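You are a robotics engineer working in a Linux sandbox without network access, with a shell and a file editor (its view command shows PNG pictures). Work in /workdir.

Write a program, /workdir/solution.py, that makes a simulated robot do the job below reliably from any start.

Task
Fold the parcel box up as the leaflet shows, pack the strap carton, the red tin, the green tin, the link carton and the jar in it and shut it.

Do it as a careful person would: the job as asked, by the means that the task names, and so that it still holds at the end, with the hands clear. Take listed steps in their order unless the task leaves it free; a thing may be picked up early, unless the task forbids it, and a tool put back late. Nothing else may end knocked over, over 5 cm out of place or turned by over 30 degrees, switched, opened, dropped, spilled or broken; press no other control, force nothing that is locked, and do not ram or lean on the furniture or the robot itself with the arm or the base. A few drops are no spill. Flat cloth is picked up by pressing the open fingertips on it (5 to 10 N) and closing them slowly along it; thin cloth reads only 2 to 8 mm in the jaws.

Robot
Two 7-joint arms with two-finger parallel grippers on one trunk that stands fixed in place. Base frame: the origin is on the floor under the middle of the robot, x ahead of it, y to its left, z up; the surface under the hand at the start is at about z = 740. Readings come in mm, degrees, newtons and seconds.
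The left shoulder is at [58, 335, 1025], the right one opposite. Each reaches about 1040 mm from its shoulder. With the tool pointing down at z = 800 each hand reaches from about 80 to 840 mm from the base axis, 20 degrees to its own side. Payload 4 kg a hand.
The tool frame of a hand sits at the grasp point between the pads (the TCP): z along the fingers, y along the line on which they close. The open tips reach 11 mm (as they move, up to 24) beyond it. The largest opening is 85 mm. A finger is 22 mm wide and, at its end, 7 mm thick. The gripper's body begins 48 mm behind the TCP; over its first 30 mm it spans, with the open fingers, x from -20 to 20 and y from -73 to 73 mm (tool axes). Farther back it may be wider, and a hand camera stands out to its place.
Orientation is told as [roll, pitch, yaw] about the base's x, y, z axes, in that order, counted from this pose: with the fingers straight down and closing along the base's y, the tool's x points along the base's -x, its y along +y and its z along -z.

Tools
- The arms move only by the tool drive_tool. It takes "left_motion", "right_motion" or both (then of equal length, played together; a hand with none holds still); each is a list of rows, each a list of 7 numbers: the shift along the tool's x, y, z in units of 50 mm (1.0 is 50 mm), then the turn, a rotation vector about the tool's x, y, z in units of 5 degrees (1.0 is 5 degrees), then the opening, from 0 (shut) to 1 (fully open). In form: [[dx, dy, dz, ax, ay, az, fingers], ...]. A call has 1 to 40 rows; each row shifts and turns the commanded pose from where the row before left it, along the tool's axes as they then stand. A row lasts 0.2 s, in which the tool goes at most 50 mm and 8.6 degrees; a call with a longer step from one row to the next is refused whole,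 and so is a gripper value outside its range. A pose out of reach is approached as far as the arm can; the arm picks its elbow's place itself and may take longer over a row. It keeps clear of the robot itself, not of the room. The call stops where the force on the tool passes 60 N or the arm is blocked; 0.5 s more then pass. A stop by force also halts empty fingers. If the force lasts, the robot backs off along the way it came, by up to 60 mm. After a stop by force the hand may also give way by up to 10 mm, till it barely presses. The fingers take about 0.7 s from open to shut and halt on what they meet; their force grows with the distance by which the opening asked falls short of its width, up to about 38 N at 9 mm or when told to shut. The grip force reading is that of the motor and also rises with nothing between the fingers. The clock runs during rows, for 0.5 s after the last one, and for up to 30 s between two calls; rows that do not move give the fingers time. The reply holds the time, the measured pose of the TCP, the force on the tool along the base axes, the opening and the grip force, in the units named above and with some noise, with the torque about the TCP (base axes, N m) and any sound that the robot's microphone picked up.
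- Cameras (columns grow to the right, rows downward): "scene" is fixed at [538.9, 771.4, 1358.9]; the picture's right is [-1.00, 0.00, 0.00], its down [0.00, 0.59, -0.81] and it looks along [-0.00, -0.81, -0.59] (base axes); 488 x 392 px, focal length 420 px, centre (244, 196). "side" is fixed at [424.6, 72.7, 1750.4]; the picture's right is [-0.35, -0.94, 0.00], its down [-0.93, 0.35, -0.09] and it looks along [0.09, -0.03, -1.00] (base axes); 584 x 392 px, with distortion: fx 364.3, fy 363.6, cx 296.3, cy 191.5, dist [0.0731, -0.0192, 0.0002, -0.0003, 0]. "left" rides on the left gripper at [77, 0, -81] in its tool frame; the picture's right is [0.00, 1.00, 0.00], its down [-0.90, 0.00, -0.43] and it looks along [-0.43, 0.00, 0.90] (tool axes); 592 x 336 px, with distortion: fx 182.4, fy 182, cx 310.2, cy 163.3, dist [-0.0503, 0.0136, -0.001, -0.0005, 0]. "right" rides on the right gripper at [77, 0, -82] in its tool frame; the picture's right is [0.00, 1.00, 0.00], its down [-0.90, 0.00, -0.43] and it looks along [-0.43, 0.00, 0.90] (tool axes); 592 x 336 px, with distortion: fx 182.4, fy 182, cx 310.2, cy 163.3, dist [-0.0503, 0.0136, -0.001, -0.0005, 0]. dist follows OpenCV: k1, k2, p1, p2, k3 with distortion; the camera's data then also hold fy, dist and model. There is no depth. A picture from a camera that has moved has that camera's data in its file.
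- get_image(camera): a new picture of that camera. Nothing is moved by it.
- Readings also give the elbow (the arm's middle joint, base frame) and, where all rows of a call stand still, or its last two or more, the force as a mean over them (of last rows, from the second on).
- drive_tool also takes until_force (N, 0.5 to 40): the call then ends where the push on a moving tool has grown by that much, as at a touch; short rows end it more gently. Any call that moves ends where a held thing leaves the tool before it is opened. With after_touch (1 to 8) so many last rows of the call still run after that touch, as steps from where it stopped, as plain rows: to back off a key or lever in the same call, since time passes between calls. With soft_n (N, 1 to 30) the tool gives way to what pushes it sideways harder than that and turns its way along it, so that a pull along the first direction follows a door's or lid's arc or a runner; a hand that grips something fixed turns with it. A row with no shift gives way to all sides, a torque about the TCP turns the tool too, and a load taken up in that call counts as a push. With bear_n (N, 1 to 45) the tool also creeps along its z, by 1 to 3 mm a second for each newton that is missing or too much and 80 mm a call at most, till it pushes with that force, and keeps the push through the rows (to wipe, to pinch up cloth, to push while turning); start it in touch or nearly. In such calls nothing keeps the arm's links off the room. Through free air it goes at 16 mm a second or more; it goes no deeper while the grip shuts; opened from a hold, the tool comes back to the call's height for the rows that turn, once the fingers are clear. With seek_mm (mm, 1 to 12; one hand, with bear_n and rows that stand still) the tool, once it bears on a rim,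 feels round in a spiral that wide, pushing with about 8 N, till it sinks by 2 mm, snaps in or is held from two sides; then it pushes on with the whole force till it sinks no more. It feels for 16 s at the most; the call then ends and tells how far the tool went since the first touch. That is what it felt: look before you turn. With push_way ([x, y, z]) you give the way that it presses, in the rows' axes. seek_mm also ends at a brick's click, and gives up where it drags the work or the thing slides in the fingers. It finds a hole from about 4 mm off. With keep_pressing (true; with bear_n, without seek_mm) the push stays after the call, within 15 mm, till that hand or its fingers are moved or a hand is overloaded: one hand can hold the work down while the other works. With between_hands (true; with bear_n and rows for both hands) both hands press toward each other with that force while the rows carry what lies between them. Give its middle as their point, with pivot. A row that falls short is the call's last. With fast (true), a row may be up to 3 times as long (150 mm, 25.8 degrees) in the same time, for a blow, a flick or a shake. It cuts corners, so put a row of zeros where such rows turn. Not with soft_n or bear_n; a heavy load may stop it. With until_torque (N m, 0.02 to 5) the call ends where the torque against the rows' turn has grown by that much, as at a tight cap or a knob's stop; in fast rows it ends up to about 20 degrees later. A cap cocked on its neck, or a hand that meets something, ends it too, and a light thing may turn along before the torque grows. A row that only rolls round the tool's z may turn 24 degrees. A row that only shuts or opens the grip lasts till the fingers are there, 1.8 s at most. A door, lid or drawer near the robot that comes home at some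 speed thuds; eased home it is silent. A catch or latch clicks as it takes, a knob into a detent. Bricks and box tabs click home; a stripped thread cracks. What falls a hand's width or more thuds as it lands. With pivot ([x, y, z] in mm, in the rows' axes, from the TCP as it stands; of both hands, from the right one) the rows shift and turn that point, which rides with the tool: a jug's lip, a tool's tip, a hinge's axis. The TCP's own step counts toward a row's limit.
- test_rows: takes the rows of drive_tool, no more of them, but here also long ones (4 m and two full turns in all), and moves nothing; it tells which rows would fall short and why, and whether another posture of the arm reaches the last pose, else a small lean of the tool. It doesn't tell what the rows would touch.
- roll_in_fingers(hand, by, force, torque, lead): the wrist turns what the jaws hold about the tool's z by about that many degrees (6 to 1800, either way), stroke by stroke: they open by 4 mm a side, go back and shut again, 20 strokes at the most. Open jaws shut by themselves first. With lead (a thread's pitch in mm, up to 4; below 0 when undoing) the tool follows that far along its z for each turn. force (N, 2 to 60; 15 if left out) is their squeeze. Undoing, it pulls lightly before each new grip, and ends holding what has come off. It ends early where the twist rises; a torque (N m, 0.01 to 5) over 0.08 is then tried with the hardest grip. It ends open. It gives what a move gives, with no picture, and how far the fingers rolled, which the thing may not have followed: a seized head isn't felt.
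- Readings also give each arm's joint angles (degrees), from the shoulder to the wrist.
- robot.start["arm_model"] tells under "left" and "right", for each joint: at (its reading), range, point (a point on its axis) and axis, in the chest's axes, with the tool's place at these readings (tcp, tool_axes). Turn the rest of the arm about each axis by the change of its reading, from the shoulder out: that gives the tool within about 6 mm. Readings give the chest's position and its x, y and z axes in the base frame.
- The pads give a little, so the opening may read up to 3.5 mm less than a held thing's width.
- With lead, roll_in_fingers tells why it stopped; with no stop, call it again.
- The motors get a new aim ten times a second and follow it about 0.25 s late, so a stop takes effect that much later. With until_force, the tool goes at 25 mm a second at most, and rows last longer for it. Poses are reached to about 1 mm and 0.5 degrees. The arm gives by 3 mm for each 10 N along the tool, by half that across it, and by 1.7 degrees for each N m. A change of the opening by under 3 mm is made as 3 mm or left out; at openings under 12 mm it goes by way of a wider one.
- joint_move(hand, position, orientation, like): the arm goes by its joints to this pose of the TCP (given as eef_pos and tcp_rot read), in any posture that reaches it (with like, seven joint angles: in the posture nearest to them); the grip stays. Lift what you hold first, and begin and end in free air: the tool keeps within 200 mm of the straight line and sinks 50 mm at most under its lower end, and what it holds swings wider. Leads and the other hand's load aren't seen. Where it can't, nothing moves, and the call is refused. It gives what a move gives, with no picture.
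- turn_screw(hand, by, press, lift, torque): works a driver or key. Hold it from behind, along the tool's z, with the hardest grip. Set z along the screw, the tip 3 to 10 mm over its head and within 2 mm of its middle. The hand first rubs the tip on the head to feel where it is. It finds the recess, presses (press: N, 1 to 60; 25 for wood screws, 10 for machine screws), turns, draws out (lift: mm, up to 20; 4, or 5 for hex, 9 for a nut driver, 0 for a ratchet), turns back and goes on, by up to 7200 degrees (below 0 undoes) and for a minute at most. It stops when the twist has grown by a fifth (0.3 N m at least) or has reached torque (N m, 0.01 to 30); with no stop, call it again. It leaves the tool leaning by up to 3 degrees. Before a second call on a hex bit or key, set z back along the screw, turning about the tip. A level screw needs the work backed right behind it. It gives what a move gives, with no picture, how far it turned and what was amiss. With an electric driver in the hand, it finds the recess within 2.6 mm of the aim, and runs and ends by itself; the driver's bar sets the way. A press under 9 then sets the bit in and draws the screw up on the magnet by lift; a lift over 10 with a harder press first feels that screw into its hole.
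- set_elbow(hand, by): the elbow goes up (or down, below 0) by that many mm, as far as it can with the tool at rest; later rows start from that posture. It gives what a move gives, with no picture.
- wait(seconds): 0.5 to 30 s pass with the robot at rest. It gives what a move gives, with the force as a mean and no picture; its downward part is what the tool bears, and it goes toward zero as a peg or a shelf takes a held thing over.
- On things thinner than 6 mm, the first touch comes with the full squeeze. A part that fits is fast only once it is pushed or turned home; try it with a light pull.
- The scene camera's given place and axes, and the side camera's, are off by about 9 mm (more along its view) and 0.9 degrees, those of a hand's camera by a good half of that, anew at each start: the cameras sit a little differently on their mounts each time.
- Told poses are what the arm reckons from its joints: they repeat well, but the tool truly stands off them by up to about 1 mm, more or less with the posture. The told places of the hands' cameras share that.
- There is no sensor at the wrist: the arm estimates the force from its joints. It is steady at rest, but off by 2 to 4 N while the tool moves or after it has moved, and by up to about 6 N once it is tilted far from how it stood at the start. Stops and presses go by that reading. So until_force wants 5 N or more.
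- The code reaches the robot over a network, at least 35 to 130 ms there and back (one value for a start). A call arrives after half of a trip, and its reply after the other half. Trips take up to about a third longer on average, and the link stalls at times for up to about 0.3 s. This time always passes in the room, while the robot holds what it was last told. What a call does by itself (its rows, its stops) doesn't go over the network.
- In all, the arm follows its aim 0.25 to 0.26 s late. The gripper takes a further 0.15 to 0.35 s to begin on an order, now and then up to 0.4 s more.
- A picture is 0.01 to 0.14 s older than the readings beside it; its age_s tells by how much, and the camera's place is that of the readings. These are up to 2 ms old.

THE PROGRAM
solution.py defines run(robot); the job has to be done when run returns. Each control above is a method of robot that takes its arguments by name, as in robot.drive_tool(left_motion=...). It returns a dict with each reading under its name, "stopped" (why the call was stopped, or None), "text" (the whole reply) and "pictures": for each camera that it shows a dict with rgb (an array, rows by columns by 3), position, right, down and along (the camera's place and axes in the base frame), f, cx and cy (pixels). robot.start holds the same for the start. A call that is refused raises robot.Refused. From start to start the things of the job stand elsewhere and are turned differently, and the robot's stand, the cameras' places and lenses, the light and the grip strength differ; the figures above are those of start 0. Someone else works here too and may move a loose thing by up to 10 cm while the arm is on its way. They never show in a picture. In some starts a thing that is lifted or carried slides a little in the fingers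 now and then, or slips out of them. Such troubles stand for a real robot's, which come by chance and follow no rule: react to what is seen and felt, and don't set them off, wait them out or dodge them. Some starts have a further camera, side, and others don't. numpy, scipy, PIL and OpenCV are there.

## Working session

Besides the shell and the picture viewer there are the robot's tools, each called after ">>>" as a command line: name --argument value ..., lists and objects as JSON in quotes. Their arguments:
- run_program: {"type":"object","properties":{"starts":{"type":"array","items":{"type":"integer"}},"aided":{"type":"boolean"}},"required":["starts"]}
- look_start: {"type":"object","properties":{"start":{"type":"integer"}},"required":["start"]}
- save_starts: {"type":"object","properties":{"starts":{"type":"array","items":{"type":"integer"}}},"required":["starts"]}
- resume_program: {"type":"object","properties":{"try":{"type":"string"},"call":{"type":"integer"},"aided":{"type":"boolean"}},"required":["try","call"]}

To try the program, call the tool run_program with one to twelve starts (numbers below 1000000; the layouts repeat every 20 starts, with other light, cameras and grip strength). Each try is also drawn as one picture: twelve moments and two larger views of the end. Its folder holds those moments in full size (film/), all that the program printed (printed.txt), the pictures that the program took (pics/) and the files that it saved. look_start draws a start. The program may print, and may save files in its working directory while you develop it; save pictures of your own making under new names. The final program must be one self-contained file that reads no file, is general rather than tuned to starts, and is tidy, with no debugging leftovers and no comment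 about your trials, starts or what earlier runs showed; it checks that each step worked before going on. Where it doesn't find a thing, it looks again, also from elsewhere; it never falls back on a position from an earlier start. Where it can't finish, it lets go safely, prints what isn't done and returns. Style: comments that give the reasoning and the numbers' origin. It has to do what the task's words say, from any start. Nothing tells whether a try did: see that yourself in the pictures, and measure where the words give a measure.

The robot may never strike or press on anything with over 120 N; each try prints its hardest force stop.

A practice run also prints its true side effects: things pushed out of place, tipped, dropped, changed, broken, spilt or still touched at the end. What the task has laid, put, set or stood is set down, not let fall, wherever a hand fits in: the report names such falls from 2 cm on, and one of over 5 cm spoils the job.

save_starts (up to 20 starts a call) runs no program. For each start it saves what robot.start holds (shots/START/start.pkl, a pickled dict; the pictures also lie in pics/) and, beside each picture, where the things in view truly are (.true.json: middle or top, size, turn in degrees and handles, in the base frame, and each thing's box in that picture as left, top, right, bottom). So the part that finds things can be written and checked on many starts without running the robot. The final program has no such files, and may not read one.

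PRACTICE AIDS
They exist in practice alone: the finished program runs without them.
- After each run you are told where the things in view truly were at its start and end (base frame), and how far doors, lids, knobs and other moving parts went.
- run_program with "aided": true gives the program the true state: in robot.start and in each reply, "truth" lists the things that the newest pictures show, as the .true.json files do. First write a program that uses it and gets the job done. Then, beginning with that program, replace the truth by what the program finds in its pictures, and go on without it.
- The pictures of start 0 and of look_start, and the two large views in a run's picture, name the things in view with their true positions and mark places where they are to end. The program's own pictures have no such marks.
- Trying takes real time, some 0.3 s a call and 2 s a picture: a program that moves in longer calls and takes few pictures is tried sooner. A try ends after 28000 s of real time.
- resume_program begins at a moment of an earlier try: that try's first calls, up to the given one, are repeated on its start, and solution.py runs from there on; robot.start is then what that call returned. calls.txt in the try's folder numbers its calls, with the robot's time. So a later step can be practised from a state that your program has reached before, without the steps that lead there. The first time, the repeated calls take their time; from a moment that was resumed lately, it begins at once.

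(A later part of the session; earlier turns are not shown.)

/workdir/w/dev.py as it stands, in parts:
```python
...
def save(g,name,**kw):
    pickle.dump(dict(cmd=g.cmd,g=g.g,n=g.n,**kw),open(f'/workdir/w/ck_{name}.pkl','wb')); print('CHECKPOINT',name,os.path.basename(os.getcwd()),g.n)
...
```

```bash
cd /workdir/runs/149_start116; ls film | head -30; ls pics | wc -l; awk '$2>690 && $2<900' calls.txt | tr '\n' ';' | cut -c1-3000; cat /workdir/w/mk; cat /workdir/w/dv.py
```

```text
00_0s.png
01_59s.png
02_114s.png
03_210s.png
04_347s.png
05_544s.png
06_795s.png
07_984s.png
08_1222s.png
09_1586s.png
10_1964s.png
11_2313s.png
588
280 692.2 s drive_tool;281 694.3 s drive_tool;282 696.9 s drive_tool;283 699.0 s drive_tool;284 699.7 s drive_tool;285 701.6 s drive_tool;286 703.1 s drive_tool;287 704.1 s drive_tool;288 708.1 s drive_tool;289 712.6 s drive_tool;290 712.7 s get_image;291 715.1 s drive_tool;292 715.2 s get_image;293 718.3 s drive_tool;294 722.3 s drive_tool;295 722.4 s get_image;296 726.4 s drive_tool;297 726.5 s get_image;298 730.5 s drive_tool;299 734.4 s drive_tool;300 734.5 s get_image;301 738.5 s drive_tool;302 738.6 s get_image;303 741.0 s drive_tool;304 741.7 s drive_tool;305 744.0 s drive_tool;306 745.6 s drive_tool;307 748.4 s drive_tool;308 749.9 s drive_tool;309 750.9 s drive_tool;310 753.9 s drive_tool;311 753.9 s get_image;312 756.3 s drive_tool;313 756.4 s get_image;314 759.5 s drive_tool;315 763.9 s drive_tool;316 764.6 s drive_tool;317 768.6 s drive_tool;318 770.5 s drive_tool;319 772.8 s drive_tool;320 775.5 s drive_tool;321 778.0 s drive_tool;322 780.1 s drive_tool;323 781.7 s drive_tool;324 784.1 s drive_tool;325 785.5 s drive_tool;326 788.8 s drive_tool;327 793.4 s wait;328 795.0 s drive_tool;329 795.9 s drive_tool;330 801.3 s drive_tool;331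 808.4 s wait;332 810.3 s drive_tool;333 811.9 s drive_tool;334 812.9 s drive_tool;335 814.8 s drive_tool;336 818.7 s drive_tool;337 823.3 s drive_tool;338 823.4 s get_image;339 825.7 s drive_tool;340 825.8 s get_image;341 828.1 s drive_tool;342 832.7 s drive_tool;343 834.6 s drive_tool;344 835.3 s drive_tool;345 837.7 s drive_tool;346 839.7 s drive_tool;347 842.2 s drive_tool;348 844.3 s drive_tool;349 845.9 s drive_tool;350 848.1 s drive_tool;351 849.2 s drive_tool;352 852.6 s drive_tool;353 857.2 s wait;354 858.7 s drive_tool;355 859.7 s drive_tool;356 865.1 s drive_tool;357 872.1 s wait;358 874.1 s drive_tool;359 875.3 s drive_tool;360 876.9 s drive_tool;361 877.8 s drive_tool;362 882.4 s drive_tool;363 885.6 s drive_tool;364 885.6 s get_image;365 888.0 s drive_tool;366 888.1 s get_image;367 891.6 s drive_tool;368 892.4 s drive_tool;369 896.9 s drive_tool;370 898.8 s drive_tool;
#!/bin/bash
# mk [run ckN [extra python line]] : writes the dev stub
ck=None; pre="j.survey(),"
if [ -n "$1" ]; then ck="'$(ls -d /workdir/runs/$1*)/ck$2.pkl'"; pre=""; grep "^STEP $2 " $(ls -d /workdir/runs/$1*)/log.txt; fi
python3 /workdir/w/build.py
cat > /workdir/solution.py <<F
import sys; sys.path.insert(0,'/workdir/w')
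from dv import *
import dv
def run(robot):
    j=make(robot,Packer,$ck)
    $3
    guard(j,lambda:(${pre}j.fold(),j.pack()))
F
"dev wrapper: records pictures and truth, checkpoints, logs"
import sys,pickle,os,traceback,numpy as np
sys.path.insert(0,'/workdir/w')
import sol, dev
from sol import *
np.set_printoptions(precision=1,suppress=True,linewidth=200)
class Spy:
    def __init__(s,robot): s.r=robot; s.start=robot.start; s.Refused=robot.Refused; s.n=0; s.pics=[]; s.J=[]; s.T={}; s.note(robot.start); s.job=None
    def note(s,r):
        s.fresh={t['name']:t for t in r.get('truth',[])}; s.T.update(s.fresh)
    def __getattr__(s,k):
        f=getattr(s.r,k)
        def g(**kw):
            s.n+=1; r=f(**kw)
            if k=='get_image':
                s.note(r); j=s.job
                s.pics.append(dict(r['pictures'][kw['camera']],cam=kw['camera'],truth=r.get('truth'),n=s.n,mount=j and j.mounts.get(kw['camera'],np.zeros(6)).copy(),box=j and j.box and j.box.but(),aim=j and dict(j.rig.aim)))
            else:
                s.J.append((s.n,k,{h:(r[h+'_joint angles'],r[h+'_elbow'],r[h+'_eef_pos'],r[h+'_tcp_rot']) for h in HANDS}))
                x=[l for l in r['text'].split('\n') if not l.startswith(('time_s','left_','right_','chest','left joints','right joints','stops so far','hardest press'))]
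                if x: log('   TXT',s.n,' / '.join(x)[:230])
            return r
        return g
    def dump(s): pickle.dump(s.pics,open('pics.pkl','wb')); pickle.dump(s.J,open('J.pkl','wb'))
LOG=[]; HIDE=['back ear']
def log(*a): LOG.append(' '.join(str(x) for x in a)); open('log.txt','w').write('\n'.join(LOG)+'\n')
def short(n): return (n if isinstance(n,str) else ''.join(w[0] for w in n[0].split()).upper()+'-+'[n[1]>0])
def tname(n):
    if isinstance(n,str): return 'parcel box '+{'base':'base','front':'front wall','top':'wall top','inner':'inner wall','back':'back wall','lid':'lid','flap':'lid flap'}[n]
    return 'parcel box '+('right ' if n[1]>0 else 'left ')+{'wing':'lid wing'}.get(n[0],n[0])
def state(j,spy,only=None):
    b=j.box; t=spy.fresh.get('parcel box'); s=f'box {b.origin[:2]} {b.yaw:.1f}'
    if t: s+=f" err {b.local(t['centre'])[:2]-[0,69*(1-cosd(t['tilt']))]} {wrap(t['yaw']-b.yaw):.1f}"+(f" t{t['tilt']}" if t['tilt'] else '')
    for n,a in b.angles.items():
        tr=spy.fresh.get(tname(n))
        if (only and n in only) or (tr and abs(tr['now']-a)>4): s+=f" {short(n)}={a:.0f}({tr['now']:.0f})" if tr else f" {short(n)}={a:.0f}"
    return s
def make(robot,cls,ck=None):
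    spy=Spy(robot); j=cls(Rig(spy)); spy.job=j; j.spy=spy; j.skip=0
    if ck:
        d=pickle.load(open(ck,'rb')); j.__dict__.update(d['job']); j.rig.aim=d['aim']; spy.n=d['n']; j.skip=d['k']
    j.k=0
    read,attempt=j.read,j.attempt
    def read2(views,*a,**k):
        doubts=j.doubts; b,s=read(views,*a,**k); old=j.box; j.box=b; log(f'  pic{len(spy.pics)-1} n{spy.n} share {s:.2f}',state(j,spy,doubts)); j.box=old; return b,s
    def attempt2(what,step,*a,**kw):
        j.k+=1
        if j.k<=j.skip: return
        pickle.dump(dict(job={k:v for k,v in j.__dict__.items() if k not in('rig','spy','skip','k') and not callable(v) and k!='views'},aim=j.rig.aim,n=spy.n,k=j.k-1),open(f'ck{j.k}.pkl','wb'))
        log(f'STEP {j.k} call {spy.n} t={j.rig.last["time_s"]:.0f}',what,[x for x in a if isinstance(x,int)])
        def step2(*b):
            if b[-1]: log(' RETRY',b[-1])
            try: return step(*b)
            except Hitch as e: log(' HITCH',e,[l.strip() for l in traceback.format_exc().split('\n') if 'sol.py' in l][-4:-1]); raise
        return attempt(what,step2,*a,**kw)
    j.read,j.attempt=read2,attempt2
    if hasattr(j,'packed'): j.packed={[t for t in THINGS if t.name==k.name][0]:v for k,v in j.packed.items()}; j.packed={k:(j.box.local(k.solid(*k.upright(*v))) if isinstance(v,tuple) else v) for k,v in j.packed.items()}; j.handled={}
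    def tr(th,foot,yaw):
        t=spy.T.get(th.name); return f"{foot[:2]} {yaw:.0f}"+(f" err {(foot-t['centre'])[:2]} {0 if th.round else wrap(2*(yaw-t['yaw']))/2:.0f} tilt {t['tilt']} z {t['foot_top_z'][0]-740:.0f}" if t else '')
    if hasattr(j,'find'):
        find,plan,inb=j.find,j.plan,j.in_box
        def find2(th,n): r=find(th,n); log('  find',tr(th,*r)); return r
        def plan2(th,f,y): r=plan(th,f,y); log('  plan',f[:2],r); return r
        def inb2(th,v):
            r=inb(th,v); t=spy.fresh.get(th.name); log(f'  inbox pic{len(spy.pics)-1}',bool(r),t and f"off {j.box.local(t['centre'])[:2]-j.place} {round(wrap(2*(t['yaw']-j.box.yaw-th.turn))/2)*(not th.round)} tilt {t['tilt']}"); return r
        j.find,j.plan,j.in_box=find2,plan2,inb2
        tra,se,br=Thing.trace,j.seize,j.bring
        def tra2(th,views,spot,box,others):
            r=tra(th,views,spot,box,others); t=spy.T.get(th.name)
            log(f'  trace pic{len(spy.pics)-len(views)}+{len(views)} spot {box.local(spot)[:2]} true {box.local(t["centre"])} tilt {t["tilt"]}',r and f"err {r[0]-t['centre']} tilt {np.degrees(np.arccos(abs(r[1][2,2]))):.0f}")
            spy.cases.append(dict(name=th.name,truth=t,close=list(range(len(spy.pics)-len(views),len(spy.pics))),inbox=len(spy.pics)-1,spot=spot,others=others,box=box.but(),packed={})); pickle.dump(spy.cases,open('cases.pkl','wb'))
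            return r
        def se2(h,th,g,w): log(f'  seize {h} {j.box.local(g.tip)} cam {g.camera:.0f} lean {g.lean[:2]} w {w:.0f} room {headroom(g,j.obstacles()):.0f}'); return se(h,th,g,w)
        def br2(th,h,put,hang): log('  bring',np.array(put),f'gap {j.rig.gap(h):.0f} room {headroom(j.berth(th,*put[:3],put[3]+10),j.obstacles()):.0f}'); return br(th,h,put,hang)
        j.seize,j.bring=se2,br2; spy.cases=[]
        if not hasattr(Thing,'spied'): Thing.trace=tra2
        me=Thing.measure
        def me2(th,v,f,y): r=me(th,v,f,y); log(f'  measure pic{len(spy.pics)-1}',tr(th,*r)); return r
        if not hasattr(Thing,'spied'): Thing.measure=me2; Thing.spied=1
    return j
def guard(j,f):
    try: f()
    except Hitch as e: log('FAILED',e); print('FAILED',e)
    finally: j.spy.dump()
    try:
        for h in HANDS: j.withdraw(h)
    except Hitch as e: log('HITCH at end',e)
    log('END',j.rig.last['time_s'])
def peek(j,tag,frame=None,cams=('scene',),hands=HANDS):
    "true angles, box place and forces now"
    T={}
    for c in cams:
        r=j.spy.get_image(camera=c); T.update({t['name']:t for t in r.get('truth',[])})
    b=frame.box if frame else j.box; t=T.get('parcel box'); s=f'  {tag} n{j.spy.n}'
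    for h in hands:
        p=j.rig.pose(h).tip; F=j.rig.force(h)@turned(Z,b.yaw); L=b.local(p)
        if frame: L=L*[frame.side,1,1]; F=F*[frame.side,1,1]
        if L[2]<140: s+=f' {h[0]}{L} F{F}'+(f' g{j.rig.gap(h):.1f}' if j.rig.gap(h)>2 else '')
    if t: s+=f" | {b.local(t['centre'])} {wrap(t['yaw']-b.yaw):.1f} t{t['tilt']}"
    for n in PATTERN:
        if n!='base' and n[0]!='tab':
            tr=T.get(tname(n))
            if tr and abs(tr['now'])>1 and n[0] not in HIDE: s+=f" {short(n)}={tr['now']:.0f}"
    log(s)
def trace(j,frame,want=lambda p:p[2]<70,split=3,cams=('scene',),limit=None):
    mv=j.rig.move; n0=j.spy.n
    def move(h,*w,**k):
        if not want(frame.local(w[-1].tip)): return mv(h,*w,**k)
        parts=[[p] for p in w] if len(w)<=split else [w]
        for p in parts:
            mv(h,*p,**k); peek(j,frame.local(p[-1].tip),frame,cams)
        if limit and j.spy.n>n0+limit: raise SystemExit
    j.rig.move=move
def upto(j,f):
    def stop(*a): raise SystemExit
    j.locate=stop
    try: f()
    except SystemExit: pass
    except Hitch as e: log('HITCH',e)
def tucktrace(j,cams=('scene',)):
    tf=j.tuck_flap
    def t2(frame):
        mv=j.rig.move; dv_hide=HIDE[:]; HIDE[:]=['back ear','front ear','side','wing']
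        trace(j,frame,want=lambda p:abs(p[0])<20 and p[2]<140,split=10,cams=cams)
        try: tf(frame)
        finally: j.rig.move=mv
    j.tuck_flap=t2
def forces(j,lo,hi):
    spy=j.spy; r=spy.r
    class W:
        def __getattr__(s,k):
            f=getattr(r,k)
            if not callable(f) or k=='Refused': return f
            def g(**kw):
                x=f(**kw)
                if lo<=spy.n<=hi and k!='get_image': log('   F',spy.n,[q for q in kw],*[(h[0],np.round(x[h+'_ft_force']),x.get(h+'_mean force'),round(x[h+'_eef_pos'][2],1),x[h+'_finger_gap'],x[h+'_finger_force']) for h in HANDS],x['stopped'])
                return x
            return g
    spy.r=W()
def offset_tuck(j,dy):
    tf=j.tuck_flap; done=[]
    def t2(frame):
        if not done: j.box=j.box.but(shift=-dy*level(j.box.yaw+90)); frame=Frame(j.box,frame.side); done.append(1)
        tf(frame)
    j.tuck_flap=t2
def flaptrace(j):
    cr=j.crease; HIDE[:]=['back ear','front ear','side','wing','f','t','i']
    def c2(hand,name,*a):
        frame=Frame.of(j.box,hand); mv=j.rig.move
        trace(j,frame,want=lambda p:p[2]<45,split=13)
        try: cr(hand,name,*a)
        finally: j.rig.move=mv; j.spy.dump(); raise SystemExit
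    j.crease=c2
def dropper(j,rng,share=1.0,kinds=None):
    "the first carry of each thing lets go near a wall or over a packed thing"
    real,br=j.carry,j.bring; done=set(); now=[None]
    def bring(th,*a): now[0]=th; return br(th,*a)
    def carry(hand,goal,hang):
        thing=now[0]
        if thing in done or rng.random()>share: done.add(thing); return real(hand,goal,hang)
        done.add(thing)
        height=j.table+CARRY+hang; here=j.rig.aim[hand]; wide=thing.width+8
        fr=Frame.of(j.box,hand); kind=rng.choice(kinds or (['side','side','side','front','on'] if j.packed else ['side','side','side','front']))
        d=rng.uniform(-.4,.4)*(thing.width if thing.round else (thing.length+thing.width)/2)
        if kind=='side': p=fr.point(106+d,rng.uniform(-40,10)); way=level(fr.way(180+rng.uniform(-25,25)))
        elif kind=='front': p=fr.point(rng.uniform(-60,70),-66-d); way=level(fr.way(110+rng.uniform(-25,25)))
        else: f=j.box.world(list(j.packed.values())[rng.integers(len(j.packed))].mean(0)); p=f+rng.uniform(-25,25,3); way=level(fr.way(180))
        cam=goal.camera+(0 if thing.round else rng.uniform(-25,25))
        at=Pose([p[0],p[1],height],cam,goal.lean,here.gap)
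        real(hand,at.but(-42*way),hang)
        j.rig.move(hand,at.but(-18*way),at.but(6*way,gap=wide),at.but(30*way,gap=wide),step=25)
        log('  DROP',thing.name,kind,round(d))
        raise Hitch('dropped')
    j.carry,j.bring=carry,bring
def packonly(j):
    j.attempt0=j.attempt
    j.attempt=lambda what,*a,**k: None if what.startswith('shutting') else j.attempt0(what,*a,**k)
def fallen(j,name,where):
    "resume just after a drop: hands as they stand, the thing last handled at a box-local place"
    j.rig.aim={h:j.rig.pose(h,j.rig.gap(h)) for h in HANDS}
    j.handled[[t for t in THINGS if t.name==name][0]]=j.box.world(where)
def backtrace(j,split=2):
    le=j.lift_edge; HIDE[:]=['back ear','front ear','side','wing']
    def l2(hand,*a):
        frame=Frame.of(j.box,hand); mv=j.rig.move
        def move(h,*w,**k):
            parts=[w[i:i+split] for i in range(0,len(w),split)]
            for p in parts:
                mv(h,*p,**k); peek(j,frame.local(p[-1].tip),frame,('scene',),hands=(hand,))
        j.rig.move=move
        try: return le(hand,*a)
        finally: j.rig.move=mv; j.lift_edge=le
    j.lift_edge=l2
def stop_at(j,what):
    at=j.attempt
    def a2(w,*a,**k):
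        if w.startswith(what): raise Hitch('stop')
        return at(w,*a,**k)
    j.attempt=a2
def steptrace(j,names,want=lambda p:True,hands=HANDS,split=0):
    "peek after each move within the named methods"
    HIDE[:]=['back ear','front ear','side','f','t','i']
    for nm in names:
        def wrapm(f):
            def g(frame,*a,**k):
                mv=j.rig.move
                def move(h,*w,**kk):
                    n=split if split and len(w)>split else len(w)
                    for i in range(0,len(w),n):
                        mv(h,*w[i:i+n],**kk); p=frame.local(w[i:i+n][-1].tip)
                        if want(p): peek(j,f'{h[0]}{p}',frame,('scene',),hands=(h,))
                j.rig.move=move
                try: return f(frame,*a,**k)
                finally: j.rig.move=mv
            return g
        setattr(j,nm,wrapm(getattr(j,nm)))
def alltrace(j,name,split=3):
    HIDE[:]=['back ear','front ear','side','wing','f','t','i']
    f=getattr(j,name)
    def g(*a,**k):
        mv=j.rig.move; b=Frame(j.box.but(),1)
        def move(h,*w,**kk):
            n=split if 3<len(w) and 'step' in kk else len(w)
            for i in range(0,len(w),n):
                mv(h,*w[i:i+n],**kk); p=b.local(w[i:i+n][-1].tip)
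                if 'step' in kk and p[2]<200 and 'until_force' not in kk: peek(j,f'{h[0]}{p}',b,('scene',))
        j.rig.move=move
        try: return f(*a,**k)
        finally: j.rig.move=mv
    setattr(j,name,g)
```

```bash
cd /workdir/runs/149_start116; ls pics | grep png | sed -n 40,90p | tr '\n' ' '; python3 - <<'E'
from PIL import Image
import glob
fs=['film/05_544s.png','film/06_795s.png','film/07_984s.png']
ims=[Image.open(f) for f in fs]; print([i.size for i in ims])
W=sum(i.size[0] for i in ims); o=Image.new('RGB',(W,ims[0].size[1])); x=0
for i in ims: o.paste(i,(x,0)); x+=i.size[0]
o.save('/tmp/a.png')
E
```

```text
197_right.png 244_right.png 246_right.png 249_left.png 251_left.png 254_right.png 256_right.png 266_right.png 268_right.png 291_right.png 293_right.png 308_right.png 310_right.png 318_right.png 321_right.png 336_right.png 339_right.png 342_left.png 344_left.png 347_right.png 349_right.png 359_right.png 361_right.png 387_right.png 389_right.png 415_right.png 417_right.png 441_right.png 443_right.png 452_right.png 455_right.png 458_left.png 460_left.png 463_left.png 466_right.png 468_right.png 470_right.png 473_left.png 475_left.png 477_left.png 480_right.png 482_right.png 484_right.png 488_left.png 490_left.png 492_left.png 495_right.png 497_right.png 499_right.png 501_right.png 503_right.png [(640, 400), (640, 400), (640, 400)]
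```

View /tmp/a.png

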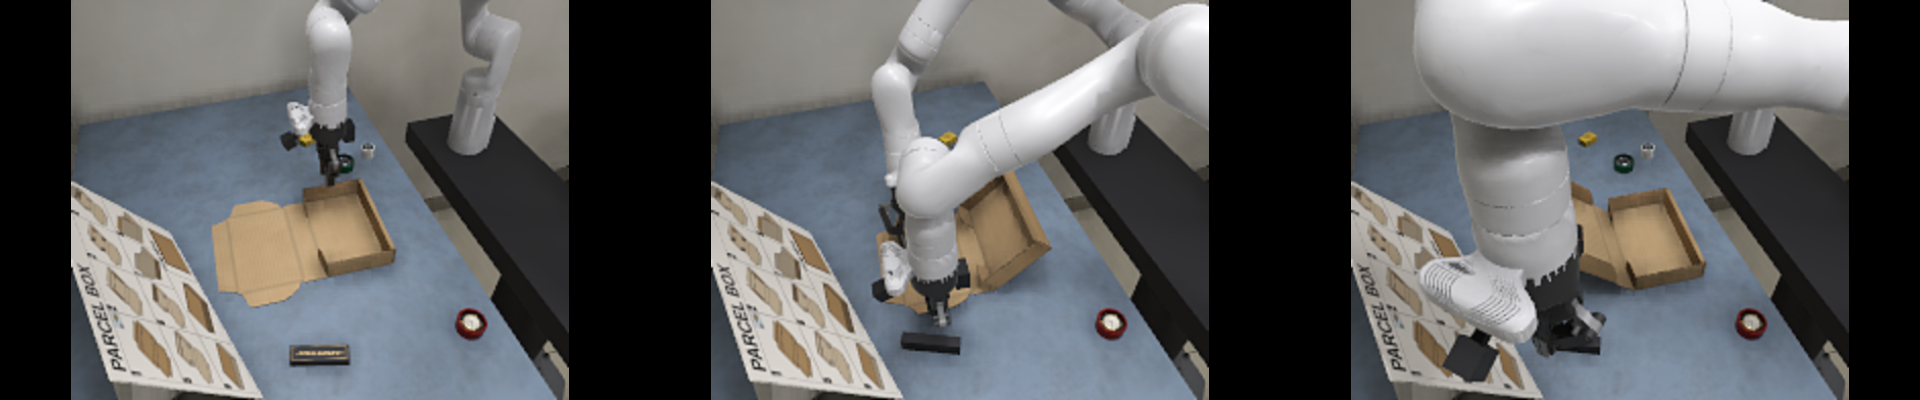

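```bash
cd /workdir/runs/149_start116; python3 - <<'E'
from PIL import Image, ImageDraw
fs=['249_left','251_left','266_right','268_right','291_right','293_right','308_right','310_right','318_right','321_right','342_left','344_left']
o=Image.new('RGB',(592*3,336*4))
for k,f in enumerate(fs):
    i=Image.open('pics/'+f+'.png').convert('RGB'); ImageDraw.Draw(i).text((5,5),f,fill='red'); o.paste(i,(592*(k%3),336*(k//3)))
o.save('/tmp/a.png')
E
grep -n get_image calls.txt | sed -n 30,60p | cut -d: -f2 | tr '\n' ';'
```

```text
226 559.0 s get_image;247 606.4 s get_image;249 608.9 s get_image;263 656.9 s get_image;265 659.3 s get_image;273 674.9 s get_image;275 677.3 s get_image;290 712.7 s get_image;292 715.2 s get_image;295 722.4 s get_image;297 726.5 s get_image;300 734.5 s get_image;302 738.6 s get_image;311 753.9 s get_image;313 756.4 s get_image;338 823.4 s get_image;340 825.8 s get_image;364 885.6 s get_image;366 888.1 s get_image;389 947.4 s get_image;391 949.8 s get_image;400 966.7 s get_image;403 971.0 s get_image;406 976.9 s get_image;408 980.4 s get_image;410 984.4 s get_image;413 990.8 s get_image;415 994.3 s get_image;417 998.3 s get_image;420 1012.1 s get_image;422 1015.6 s get_image;
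```

View /tmp/a.png

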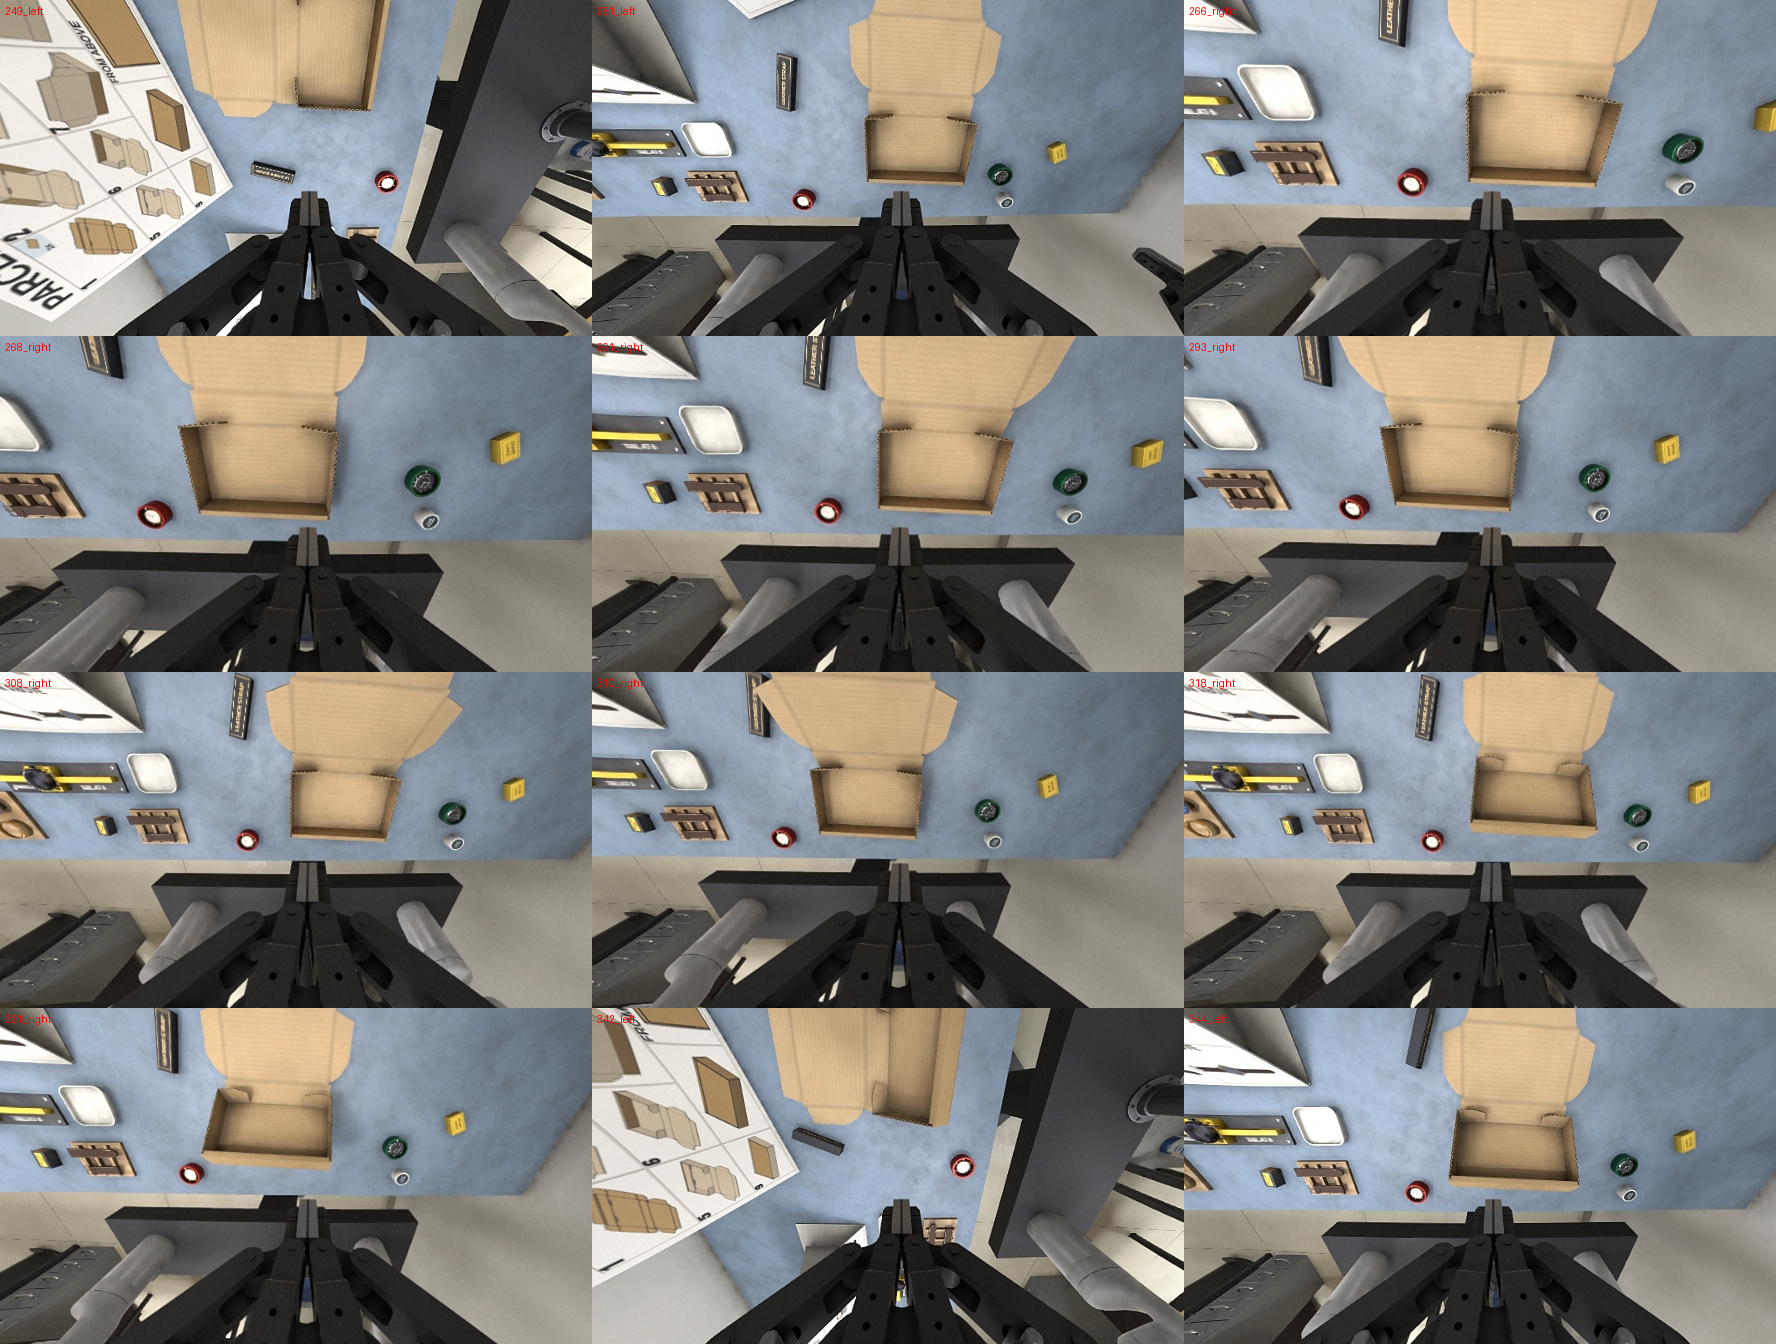

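```bash
cd /workdir/w; ./mk "" "" "forces(j,272,292); stop_at(j,'folding the flap')"; cat ../solution.py
```

```text
import sys; sys.path.insert(0,'/workdir/w')
from dv import *
import dv
def run(robot):
    j=make(robot,Packer,None)
    forces(j,272,292); stop_at(j,'folding the flap')
    guard(j,lambda:(j.survey(),j.fold(),j.pack()))
```

>>> run_program --starts '[116]' --aided true

```text
start 116: the program ran to its end; ended at 816 s after 329 calls; force stops 0; side effects: none; picture: runs/150_start116/film.png
truly, at the start (base frame, mm): parcel box middle [396.0, -111.0, 741.0], turned -93.0 degrees; strap carton middle [593.0, 120.0, 749.0], turned -16.0 degrees; parcel box inside top [398.0, -111.0, 743.0], turned -93.0 degrees; red tin middle [323.0, 144.0, 752.0], turned -86.0 degrees; green tin middle [393.0, -338.0, 752.0], turned 118.0 degrees; link carton middle [449.0, -463.0, 749.0], turned -152.0 degrees; jar middle [320.0, -365.0, 754.0], turned -18.0 degrees; parcel box left side middle [402.0, 17.0, 741.0], turned to 0.0 degrees (shut 90.0, open 0.0); parcel box left front ear middle [309.0, 21.0, 741.0], turned to -0.0 degrees (shut 90.0, open 0.0); parcel box left back ear middle [492.0, 13.0, 741.0], turned to 0.0 degrees (shut 90.0, open 0.0); parcel box front wall middle [305.0, -107.0, 741.0], turned to -0.0 degrees (shut 90.0, open 0.0); parcel box wall top middle [281.0, -106.0, 741.0], turned to -0.0 degrees (shut 90.0, open 0.0); parcel box inner wall middle [256.0, -105.0, 741.0], turned to -0.0 degrees (shut 90.0, open 0.0); parcel box back wall middle [487.0, -115.0, 741.0], turned to -0.0 degrees (shut 90.0, open 0.0); parcel box left lid wing middle [580.0, -1.0, 741.0], turned to 0.0 degrees (shut 90.0, open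 0.0); parcel box lid middle [572.0, -119.0, 741.0], turned to -0.0 degrees (shut 90.0, open 0.0)
truly, at the end (base frame, mm): parcel box middle [438.0, -76.0, 789.0], turned -95.0 degrees; strap carton middle [593.0, 120.0, 749.0], turned -16.0 degrees; parcel box inside top [440.0, -77.0, 789.0], turned -95.0 degrees; red tin middle [323.0, 144.0, 752.0], turned -86.0 degrees; green tin middle [393.0, -338.0, 752.0], turned 118.0 degrees; link carton middle [449.0, -463.0, 749.0], turned -152.0 degrees; jar middle [320.0, -365.0, 754.0], turned -18.0 degrees; tail strap middle [377.0, 361.0, 759.0], turned -90.0 degrees; sanding block middle [360.0, 490.0, 751.0], turned -10.0 degrees; buckle strap middle [333.0, 363.0, 759.0], turned -90.0 degrees; strap rest middle [355.0, 360.0, 748.0], turned -90.0 degrees; deep steel case middle [472.0, 550.0, 768.0], turned -90.0 degrees; dish middle [480.0, 325.0, 747.0], turned -90.0 degrees; parcel box right front ear middle [397.0, -152.0, 849.0], turned to 89.5 degrees (shut 90.0, open 0.0); parcel box right side middle [443.0, -184.0, 804.0], turned to 90.1 degrees (shut 90.0, open 0.0); watch leaflet middle [654.0, 530.0, 873.0], turned -90.0 degrees
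truly, parts that move: parcel box left side turns from 90 (shut) to 0 (open) degrees: 0 at the start, 0 to 146.6 on the way, 89.2 at the end; parcel box left front ear turns from 90 (shut) to 0 (open) degrees: -0 at the start, -28.1 to 142.7 on the way, 89.5 at the end; parcel box left back ear turns from 90 (shut) to 0 (open) degrees: 0 at the start, -28.1 to 144.5 on the way, 85.1 at the end; parcel box front wall turns from 90 (shut) to 0 (open) degrees: -0 at the start, -0 to 90.7 on the way, 89.3 at the end; parcel box wall top turns from 90 (shut) to 0 (open) degrees: -0 at the start, -0 to 98.7 on the way, 90.8 at the end; parcel box inner wall turns from 90 (shut) to 0 (open) degrees: -0 at the start, -0.6 to 109.3 on the way, 88.3 at the end; parcel box back wall turns from 90 (shut) to 0 (open) degrees: -0 at the start, -0.1 to 90.6 on the way, 43 at the end; parcel box left lid wing turns from 90 (shut) to 0 (open) degrees: 0 at the start, 0 to 157.1 on the way, 92.6 at the end
FAILED stop
```

```bash
cd /workdir; grep -n "STEP\|  F \|TXT" runs/150_start116/log.txt | tail -40 | cut -c1-250; awk '$1>=273 && $1<=290' runs/149_start116/calls.txt | tr '\n' ';'
cat > solution.py <<'E'
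def run(robot):
    s=robot.start
    print(s['text'][:900])
    r=robot.get_image(camera='scene')
    for t in r['truth']:
        if t['name'] in('strap carton','parcel box'): print(t['name'],t['centre'],t['yaw'],t['tilt'])
E
```

```text
1:   TXT 5 stopped in row 9 (right hand): the force on the tool changed by as much as was asked; the commanded pose now lies on the row's line, as far along as the tool got
2:   TXT 7 right hand out of reach, approached as far as the arm can: row 1
3:   TXT 14 right hand out of reach, approached as far as the arm can: row 1
4:STEP 1 call 25 t=68 folding a side [-1]
5:   TXT 50 right hand out of reach, approached as far as the arm can: row 1
7:STEP 2 call 52 t=131 folding a side [1]
9:STEP 3 call 78 t=193 folding two ears [1]
10:   TXT 96 right hand out of reach, approached as far as the arm can: row 1
12:STEP 4 call 109 t=282 folding two ears [-1]
13:   TXT 138 right hand out of reach, approached as far as the arm can: row 1
15:STEP 5 call 140 t=374 sliding the box []
17:STEP 6 call 161 t=416 folding the front []
18:   TXT 194 heard: click, click
19:   TXT 200 left hand out of reach, approached as far as the arm can: row 1
21:STEP 7 call 205 t=521 sliding the box []
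23:STEP 8 call 225 t=562 creasing the back wall []
25:STEP 9 call 249 t=613 raising the back wall []
27:STEP 10 call 265 t=665 folding a wing [-1]
28:   F 272 ['right_motion'] ('l', array([ 1., -1.,  0.]), [0.95, -1.01, 0.07], 983.8, 0.0, 22.0) ('r', array([-1.,  0., -1.]), [-1.46, 0.21, -0.86], 1063.4, 0.0, 22.8) None
29:   F 274 ['right_motion'] ('l', array([ 1., -1.,  0.]), [1.23, -1.01, 0.02], 983.8, 0.0, 22.4) ('r', array([ 0.,  2., -0.]), [0.47, 1.49, -0.32], 1063.1, 0.0, 22.8) None
31:   F 276 ['right_motion'] ('l', array([ 1., -0.,  0.]), None, 983.8, 0.0, 21.8) ('r', array([2., 1., 0.]), None, 982.8, 0.0, 22.4) None
32:   F 277 ['left_motion'] ('l', array([-0.,  1.,  1.]), None, 893.7, 0.0, 22.9) ('r', array([ 2.,  1., -0.]), None, 983.1, 0.0, 23.2) None
33:   F 278 ['right_motion'] ('l', array([0., 2., 2.]), None, 894.2, 0.0, 22.5) ('r', array([1., 2., 1.]), None, 796.8, 50.8, 0.1) None
34:   F 279 ['right_motion', 'until_force'] ('l', array([0., 2., 2.]), None, 894.2, 0.0, 22.8) ('r', array([1., 0., 1.]), None, 769.8, 50.8, 0.1) None
35:   F 280 ['right_motion'] ('l', array([0., 2., 2.]), [0.22, 1.6, 1.55], 894.4, 0.0, 22.4) ('r', array([-4., -3., 22.]), [-4.13, -2.89, 21.77], 765.1, 53.2, 6.2) None
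36:   F 281 ['right_motion'] ('l', array([0., 2., 2.]), [0.21, 1.62, 1.57], 894.6, 0.0, 22.8) ('r', array([-8., -9., 33.]), [-7.83, -9.13, 32.64], 764.8, 54.0, 11.0) None
37:   F 282 ['left_motion'] ('l', array([-0.,  2.,  1.]), None, 804.2, 0.0, 22.5) ('r', array([-8., -9., 33.]), None, 764.8, 54.0, 10.5) None
38:   F 283 ['left_motion', 'until_force'] ('l', array([-0.,  0.,  1.]), None, 770.6, 0.0, 22.8) ('r', array([-8., -9., 33.]), None, 764.8, 54.0, 10.8) None
39:   F 284 ['left_motion'] ('l', array([-3.,  3.,  9.]), None, 763.7, 0.0, 22.6) ('r', array([-8., -9., 32.]), None, 764.9, 54.0, 10.2) None
40:   F 285 ['left_motion'] ('l', array([-2., 12.,  9.]), [-2.24, 11.38, 9.0], 763.6, 0.0, 22.3) ('r', array([-8., -9., 32.]), [-7.59, -9.03, 32.29], 764.9, 54.0, 10.5) None
41:   F 286 ['left_motion'] ('l', array([-2., 20.,  8.]), None, 763.9, 0.0, 22.9) ('r', array([-8., -9., 32.]), None, 764.9, 54.0, 10.3) None
42:   F 287 ['left_motion'] ('l', array([-1., 12.,  8.]), None, 790.1, 0.0, 22.5) ('r', array([-8., -9., 32.]), None, 764.8, 54.0, 11.0) None
43:   F 288 ['seconds'] ('l', array([-0., 11.,  8.]), [-0.84, 11.04, 7.61], 790.9, 0.0, 22.9) ('r', array([-7., -9., 32.]), [-7.51, -9.02, 32.36], 764.8, 54.0, 10.5) None
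44:   F 289 ['left_motion'] ('l', array([-0.,  0., -0.]), None, 783.5, 0.0, 22.8) ('r', array([-8., -9., 33.]), None, 764.9, 54.0, 10.3) None
45:   F 290 ['left_motion'] ('l', array([-0.,  1., -0.]), None, 769.7, 0.0, 22.6) ('r', array([-8., -9., 32.]), None, 764.9, 54.0, 10.4) None
46:   F 291 ['left_motion'] ('l', array([1., 4., 5.]), None, 775.5, 0.0, 22.8) ('r', array([-7., -9., 32.]), None, 764.9, 53.7, 10.3) None
47:   F 292 ['seconds'] ('l', array([1., 3., 5.]), [1.02, 3.07, 4.89], 775.0, 0.0, 22.7) ('r', array([-7., -8., 32.]), [-7.11, -8.53, 32.34], 764.9, 53.7, 9.8) None
49:STEP 11 call 301 t=748 folding a wing [1]
273 674.9 s get_image;274 677.3 s drive_tool;275 677.3 s get_image;276 680.3 s drive_tool;277 684.0 s drive_tool;278 688.0 s drive_tool;279 689.9 s drive_tool;280 692.2 s drive_tool;281 694.3 s drive_tool;282 696.9 s drive_tool;283 699.0 s drive_tool;284 699.7 s drive_tool;285 701.6 s drive_tool;286 703.1 s drive_tool;287 704.1 s drive_tool;288 708.1 s drive_tool;289 712.6 s drive_tool;290 712.7 s get_image;
```

>>> resume_program --try "149_start116" --call 283 --aided true

```text
start 116: the program ran to its end; ended at 699 s after 1 calls; force stops 0; side effects: post lid is still touched; pb strap is still touched; picture: runs/151_start116/film.png
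truly, at the start (base frame, mm): parcel box middle [396.0, -111.0, 741.0], turned -93.0 degrees; strap carton middle [593.0, 120.0, 749.0], turned -16.0 degrees; parcel box inside top [398.0, -111.0, 743.0], turned -93.0 degrees; red tin middle [323.0, 144.0, 752.0], turned -86.0 degrees; green tin middle [393.0, -338.0, 752.0], turned 118.0 degrees; link carton middle [449.0, -463.0, 749.0], turned -152.0 degrees; jar middle [320.0, -365.0, 754.0], turned -18.0 degrees; parcel box left side middle [402.0, 17.0, 741.0], turned to 0.0 degrees (shut 90.0, open 0.0); parcel box left front ear middle [309.0, 21.0, 741.0], turned to -0.0 degrees (shut 90.0, open 0.0); parcel box left back ear middle [492.0, 13.0, 741.0], turned to 0.0 degrees (shut 90.0, open 0.0); parcel box front wall middle [305.0, -107.0, 741.0], turned to -0.0 degrees (shut 90.0, open 0.0); parcel box wall top middle [281.0, -106.0, 741.0], turned to -0.0 degrees (shut 90.0, open 0.0); parcel box inner wall middle [256.0, -105.0, 741.0], turned to -0.0 degrees (shut 90.0, open 0.0); parcel box back wall middle [487.0, -115.0, 741.0], turned to -0.0 degrees (shut 90.0, open 0.0); parcel box left lid wing middle [580.0, -1.0, 741.0], turned to 0.0 degrees (shut 90.0, open 0.0); parcel box lid middle [572.0, -119.0, 741.0], turned to -0.0 degrees (shut 90.0, open 0.0)
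truly, at the end (base frame, mm): parcel box middle [431.0, -75.0, 789.0], turned -93.0 degrees; strap carton middle [634.0, 89.0, 750.0], turned -16.0 degrees; parcel box inside top [434.0, -75.0, 789.0], turned -93.0 degrees; red tin middle [323.0, 144.0, 752.0], turned -86.0 degrees; green tin middle [393.0, -338.0, 752.0], turned 118.0 degrees; link carton middle [449.0, -463.0, 749.0], turned -152.0 degrees; jar middle [320.0, -365.0, 754.0], turned -18.0 degrees; parcel box lid middle [589.0, -84.0, 741.0], turned to 0.1 degrees (shut 90.0, open 0.0); parcel box left lid wing middle [598.0, 34.0, 741.0], turned to 0.1 degrees (shut 90.0, open 0.0); parcel box lid flap middle [670.0, -88.0, 742.0], turned to 1.4 degrees (shut 90.0, open 0.0); parcel box right lid wing middle [585.0, -202.0, 741.0], turned to 0.4 degrees (shut 90.0, open 0.0); parcel box back wall middle [503.0, -79.0, 741.0], turned to 43.1 degrees (shut 90.0, open 0.0); parcel box right back ear middle [491.0, -161.0, 758.0], turned to 86.3 degrees (shut 90.0, open 0.0); parcel box left back ear middle [500.0, 4.0, 758.0], turned to 85.2 degrees (shut 90.0, open 0.0); parcel box left side middle [452.0, 31.0, 805.0], turned to 89.2 degrees (shut 90.0, open 0.0); parcel box right side middle [440.0, -182.0, 805.0], turned to 90.2 degrees (shut 90.0, open 0.0)
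truly, parts that move: parcel box left side turns from 90 (shut) to 0 (open) degrees: 0 at the start, 0 to 146.6 on the way, 89.2 at the end; parcel box left front ear turns from 90 (shut) to 0 (open) degrees: -0 at the start, -27.9 to 142.9 on the way, 89.5 at the end; parcel box left back ear turns from 90 (shut) to 0 (open) degrees: 0 at the start, -27.9 to 143.8 on the way, 85.2 at the end; parcel box front wall turns from 90 (shut) to 0 (open) degrees: -0 at the start, -0 to 90.9 on the way, 89.3 at the end; parcel box wall top turns from 90 (shut) to 0 (open) degrees: -0 at the start, -0 to 98.5 on the way, 90.7 at the end; parcel box inner wall turns from 90 (shut) to 0 (open) degrees: -0 at the start, -1.4 to 108.9 on the way, 88.4 at the end; parcel box back wall turns from 90 (shut) to 0 (open) degrees: -0 at the start, -0.1 to 90.6 on the way, 43.1 at the end; parcel box left lid wing turns from 90 (shut) to 0 (open) degrees: 0 at the start, 0 to 0.1 on the way, 0.1 at the end
time_s: 699.0
left_eef_pos: [611.0, 71.9, 776.4]
left_tcp_rot: [-0.8, 0.4, 177.0]
left_ft_force: [-1.3, 1.7, 8.7]
left_ft_torque: [0.01, 0.09, 0.01]
left_finger_gap: 0.0
left_finger_force: 19.7
left_joint angles: [31.8, 56.1, 13.5, 68.5, -12.4, 56.8, -14.3]
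left_elbow: [359.9, 149.8, 1257.8]
right_eef_pos: [600.9, -121.2, 764.8]
right_tcp_rot: [-0.4, 24.8, -93.2]
right_ft_force: [-6.2, -7.6, 31.3]
right_ft_torque: [-0.17, 0.95, 0.43]
right_finger_gap: 54.0
right_finger_force: 11.0
right_joint angles: [-1.3, 54.2, -16.9, 85.4, -17.4, 38.3, 92.1]
right_elbow: [400.2, -344.1, 1272.2]
left joints allow a turn about the tool's z of: [230.0, -190.0]
chest position: [-0.9, -0.2, 1024.8]
chest axes: [[1.0, 0.0, 0.001], [0.0, 1.0, 0.0001], [-0.001, -0.0001, 1.0]]
parcel box [431.0, -75.0, 789.0] -93.0 43
strap carton [634.0, 89.0, 750.0] -16.0 1
```

>>> resume_program --try "149_start116" --call 285 --aided true

```text
start 116: the program ran to its end; ended at 702 s after 1 calls; force stops 1, the hardest at 60 N; side effects: post lid is still touched; picture: runs/152_start116/film.png
truly, at the start (base frame, mm): parcel box middle [396.0, -111.0, 741.0], turned -93.0 degrees; strap carton middle [593.0, 120.0, 749.0], turned -16.0 degrees; parcel box inside top [398.0, -111.0, 743.0], turned -93.0 degrees; red tin middle [323.0, 144.0, 752.0], turned -86.0 degrees; green tin middle [393.0, -338.0, 752.0], turned 118.0 degrees; link carton middle [449.0, -463.0, 749.0], turned -152.0 degrees; jar middle [320.0, -365.0, 754.0], turned -18.0 degrees; parcel box left side middle [402.0, 17.0, 741.0], turned to 0.0 degrees (shut 90.0, open 0.0); parcel box left front ear middle [309.0, 21.0, 741.0], turned to -0.0 degrees (shut 90.0, open 0.0); parcel box left back ear middle [492.0, 13.0, 741.0], turned to 0.0 degrees (shut 90.0, open 0.0); parcel box front wall middle [305.0, -107.0, 741.0], turned to -0.0 degrees (shut 90.0, open 0.0); parcel box wall top middle [281.0, -106.0, 741.0], turned to -0.0 degrees (shut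 90.0, open 0.0); parcel box inner wall middle [256.0, -105.0, 741.0], turned to -0.0 degrees (shut 90.0, open 0.0); parcel box back wall middle [487.0, -115.0, 741.0], turned to -0.0 degrees (shut 90.0, open 0.0); parcel box left lid wing middle [580.0, -1.0, 741.0], turned to 0.0 degrees (shut 90.0, open 0.0); parcel box lid middle [572.0, -119.0, 741.0], turned to -0.0 degrees (shut 90.0, open 0.0)
truly, at the end (base frame, mm): parcel box middle [431.0, -75.0, 789.0], turned -93.0 degrees; strap carton middle [633.0, 86.0, 754.0], turned -23.0 degrees; parcel box inside top [434.0, -75.0, 789.0], turned -93.0 degrees; red tin middle [323.0, 144.0, 752.0], turned -86.0 degrees; green tin middle [393.0, -338.0, 752.0], turned 118.0 degrees; link carton middle [449.0, -463.0, 749.0], turned -152.0 degrees; jar middle [320.0, -365.0, 754.0], turned -18.0 degrees; parcel box left lid wing middle [598.0, 34.0, 742.0], turned to 0.1 degrees (shut 90.0, open 0.0); parcel box lid middle [589.0, -84.0, 741.0], turned to -0.0 degrees (shut 90.0, open 0.0); parcel box lid flap middle [670.0, -88.0, 742.0], turned to 1.4 degrees (shut 90.0, open 0.0); parcel box right lid wing middle [585.0, -202.0, 742.0], turned to 0.4 degrees (shut 90.0, open 0.0); parcel box back wall middle [503.0, -79.0, 741.0], turned to 43.0 degrees (shut 90.0, open 0.0); parcel box right back ear middle [491.0, -161.0, 758.0], turned to 86.2 degrees (shut 90.0, open 0.0); parcel box left back ear middle [500.0, 4.0, 758.0], turned to 85.2 degrees (shut 90.0, open 0.0); parcel box left side middle [452.0, 31.0, 805.0], turned to 89.2 degrees (shut 90.0, open 0.0); parcel box right side middle [440.0, -182.0, 804.0], turned to 90.2 degrees (shut 90.0, open 0.0)
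truly, parts that move: parcel box left side turns from 90 (shut) to 0 (open) degrees: 0 at the start, 0 to 89.2 on the way, 89.2 at the end; parcel box left front ear turns from 90 (shut) to 0 (open) degrees: -0 at the start, -0 to -0 on the way, -0 at the end; parcel box left back ear turns from 90 (shut) to 0 (open) degrees: 0 at the start, 0 to 85.2 on the way, 85.2 at the end; parcel box front wall turns from 90 (shut) to 0 (open) degrees: -0 at the start, -0 to -0 on the way, -0 at the end; parcel box wall top turns from 90 (shut) to 0 (open) degrees: -0 at the start, -0 to -0 on the way, -0 at the end; parcel box inner wall turns from 90 (shut) to 0 (open) degrees: -0 at the start, -0 to -0 on the way, -0 at the end; parcel box back wall turns from 90 (shut) to 0 (open) degrees: -0 at the start, -0 to 43.1 on the way, 43 at the end; parcel box left lid wing turns from 90 (shut) to 0 (open) degrees: 0 at the start, 0 to 0.1 on the way, 0.1 at the end
time_s: 701.6
left_eef_pos: [610.0, 67.4, 763.8]
left_tcp_rot: [-1.1, 0.0, 176.5]
left_ft_force: [-0.2, 2.3, 3.6]
left_ft_torque: [-0.15, 0.05, 0.09]
left_finger_gap: 0.0
left_finger_force: 19.6
left_joint angles: [32.2, 57.5, 13.3, 67.9, -12.2, 56.4, -14.5]
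left_elbow: [363.9, 144.8, 1249.8]
right_eef_pos: [601.4, -121.5, 766.3]
right_tcp_rot: [-0.3, 24.5, -93.0]
right_ft_force: [0.2, -1.2, 2.1]
right_ft_torque: [0.0, 0.12, 0.18]
right_finger_gap: 49.7
right_finger_force: 0.2
right_joint angles: [-1.3, 53.9, -16.9, 85.5, -17.1, 38.3, 91.8]
right_elbow: [399.2, -343.1, 1274.2]
left joints allow a turn about the tool's z of: [230.0, -180.0]
chest position: [-0.4, 0.0, 1024.8]
chest axes: [[1.0, 0.0, 0.0002], [0.0, 1.0, -0.0001], [-0.0002, 0.0001, 1.0]]
stops so far: 1, the hardest at 60 N
stopped in row 5 (left hand): the force on the tool passed its limit at 60 N (the readings are from a
parcel box [431.0, -75.0, 789.0] -93.0 43
strap carton [633.0, 86.0, 754.0] -23.0 90
```

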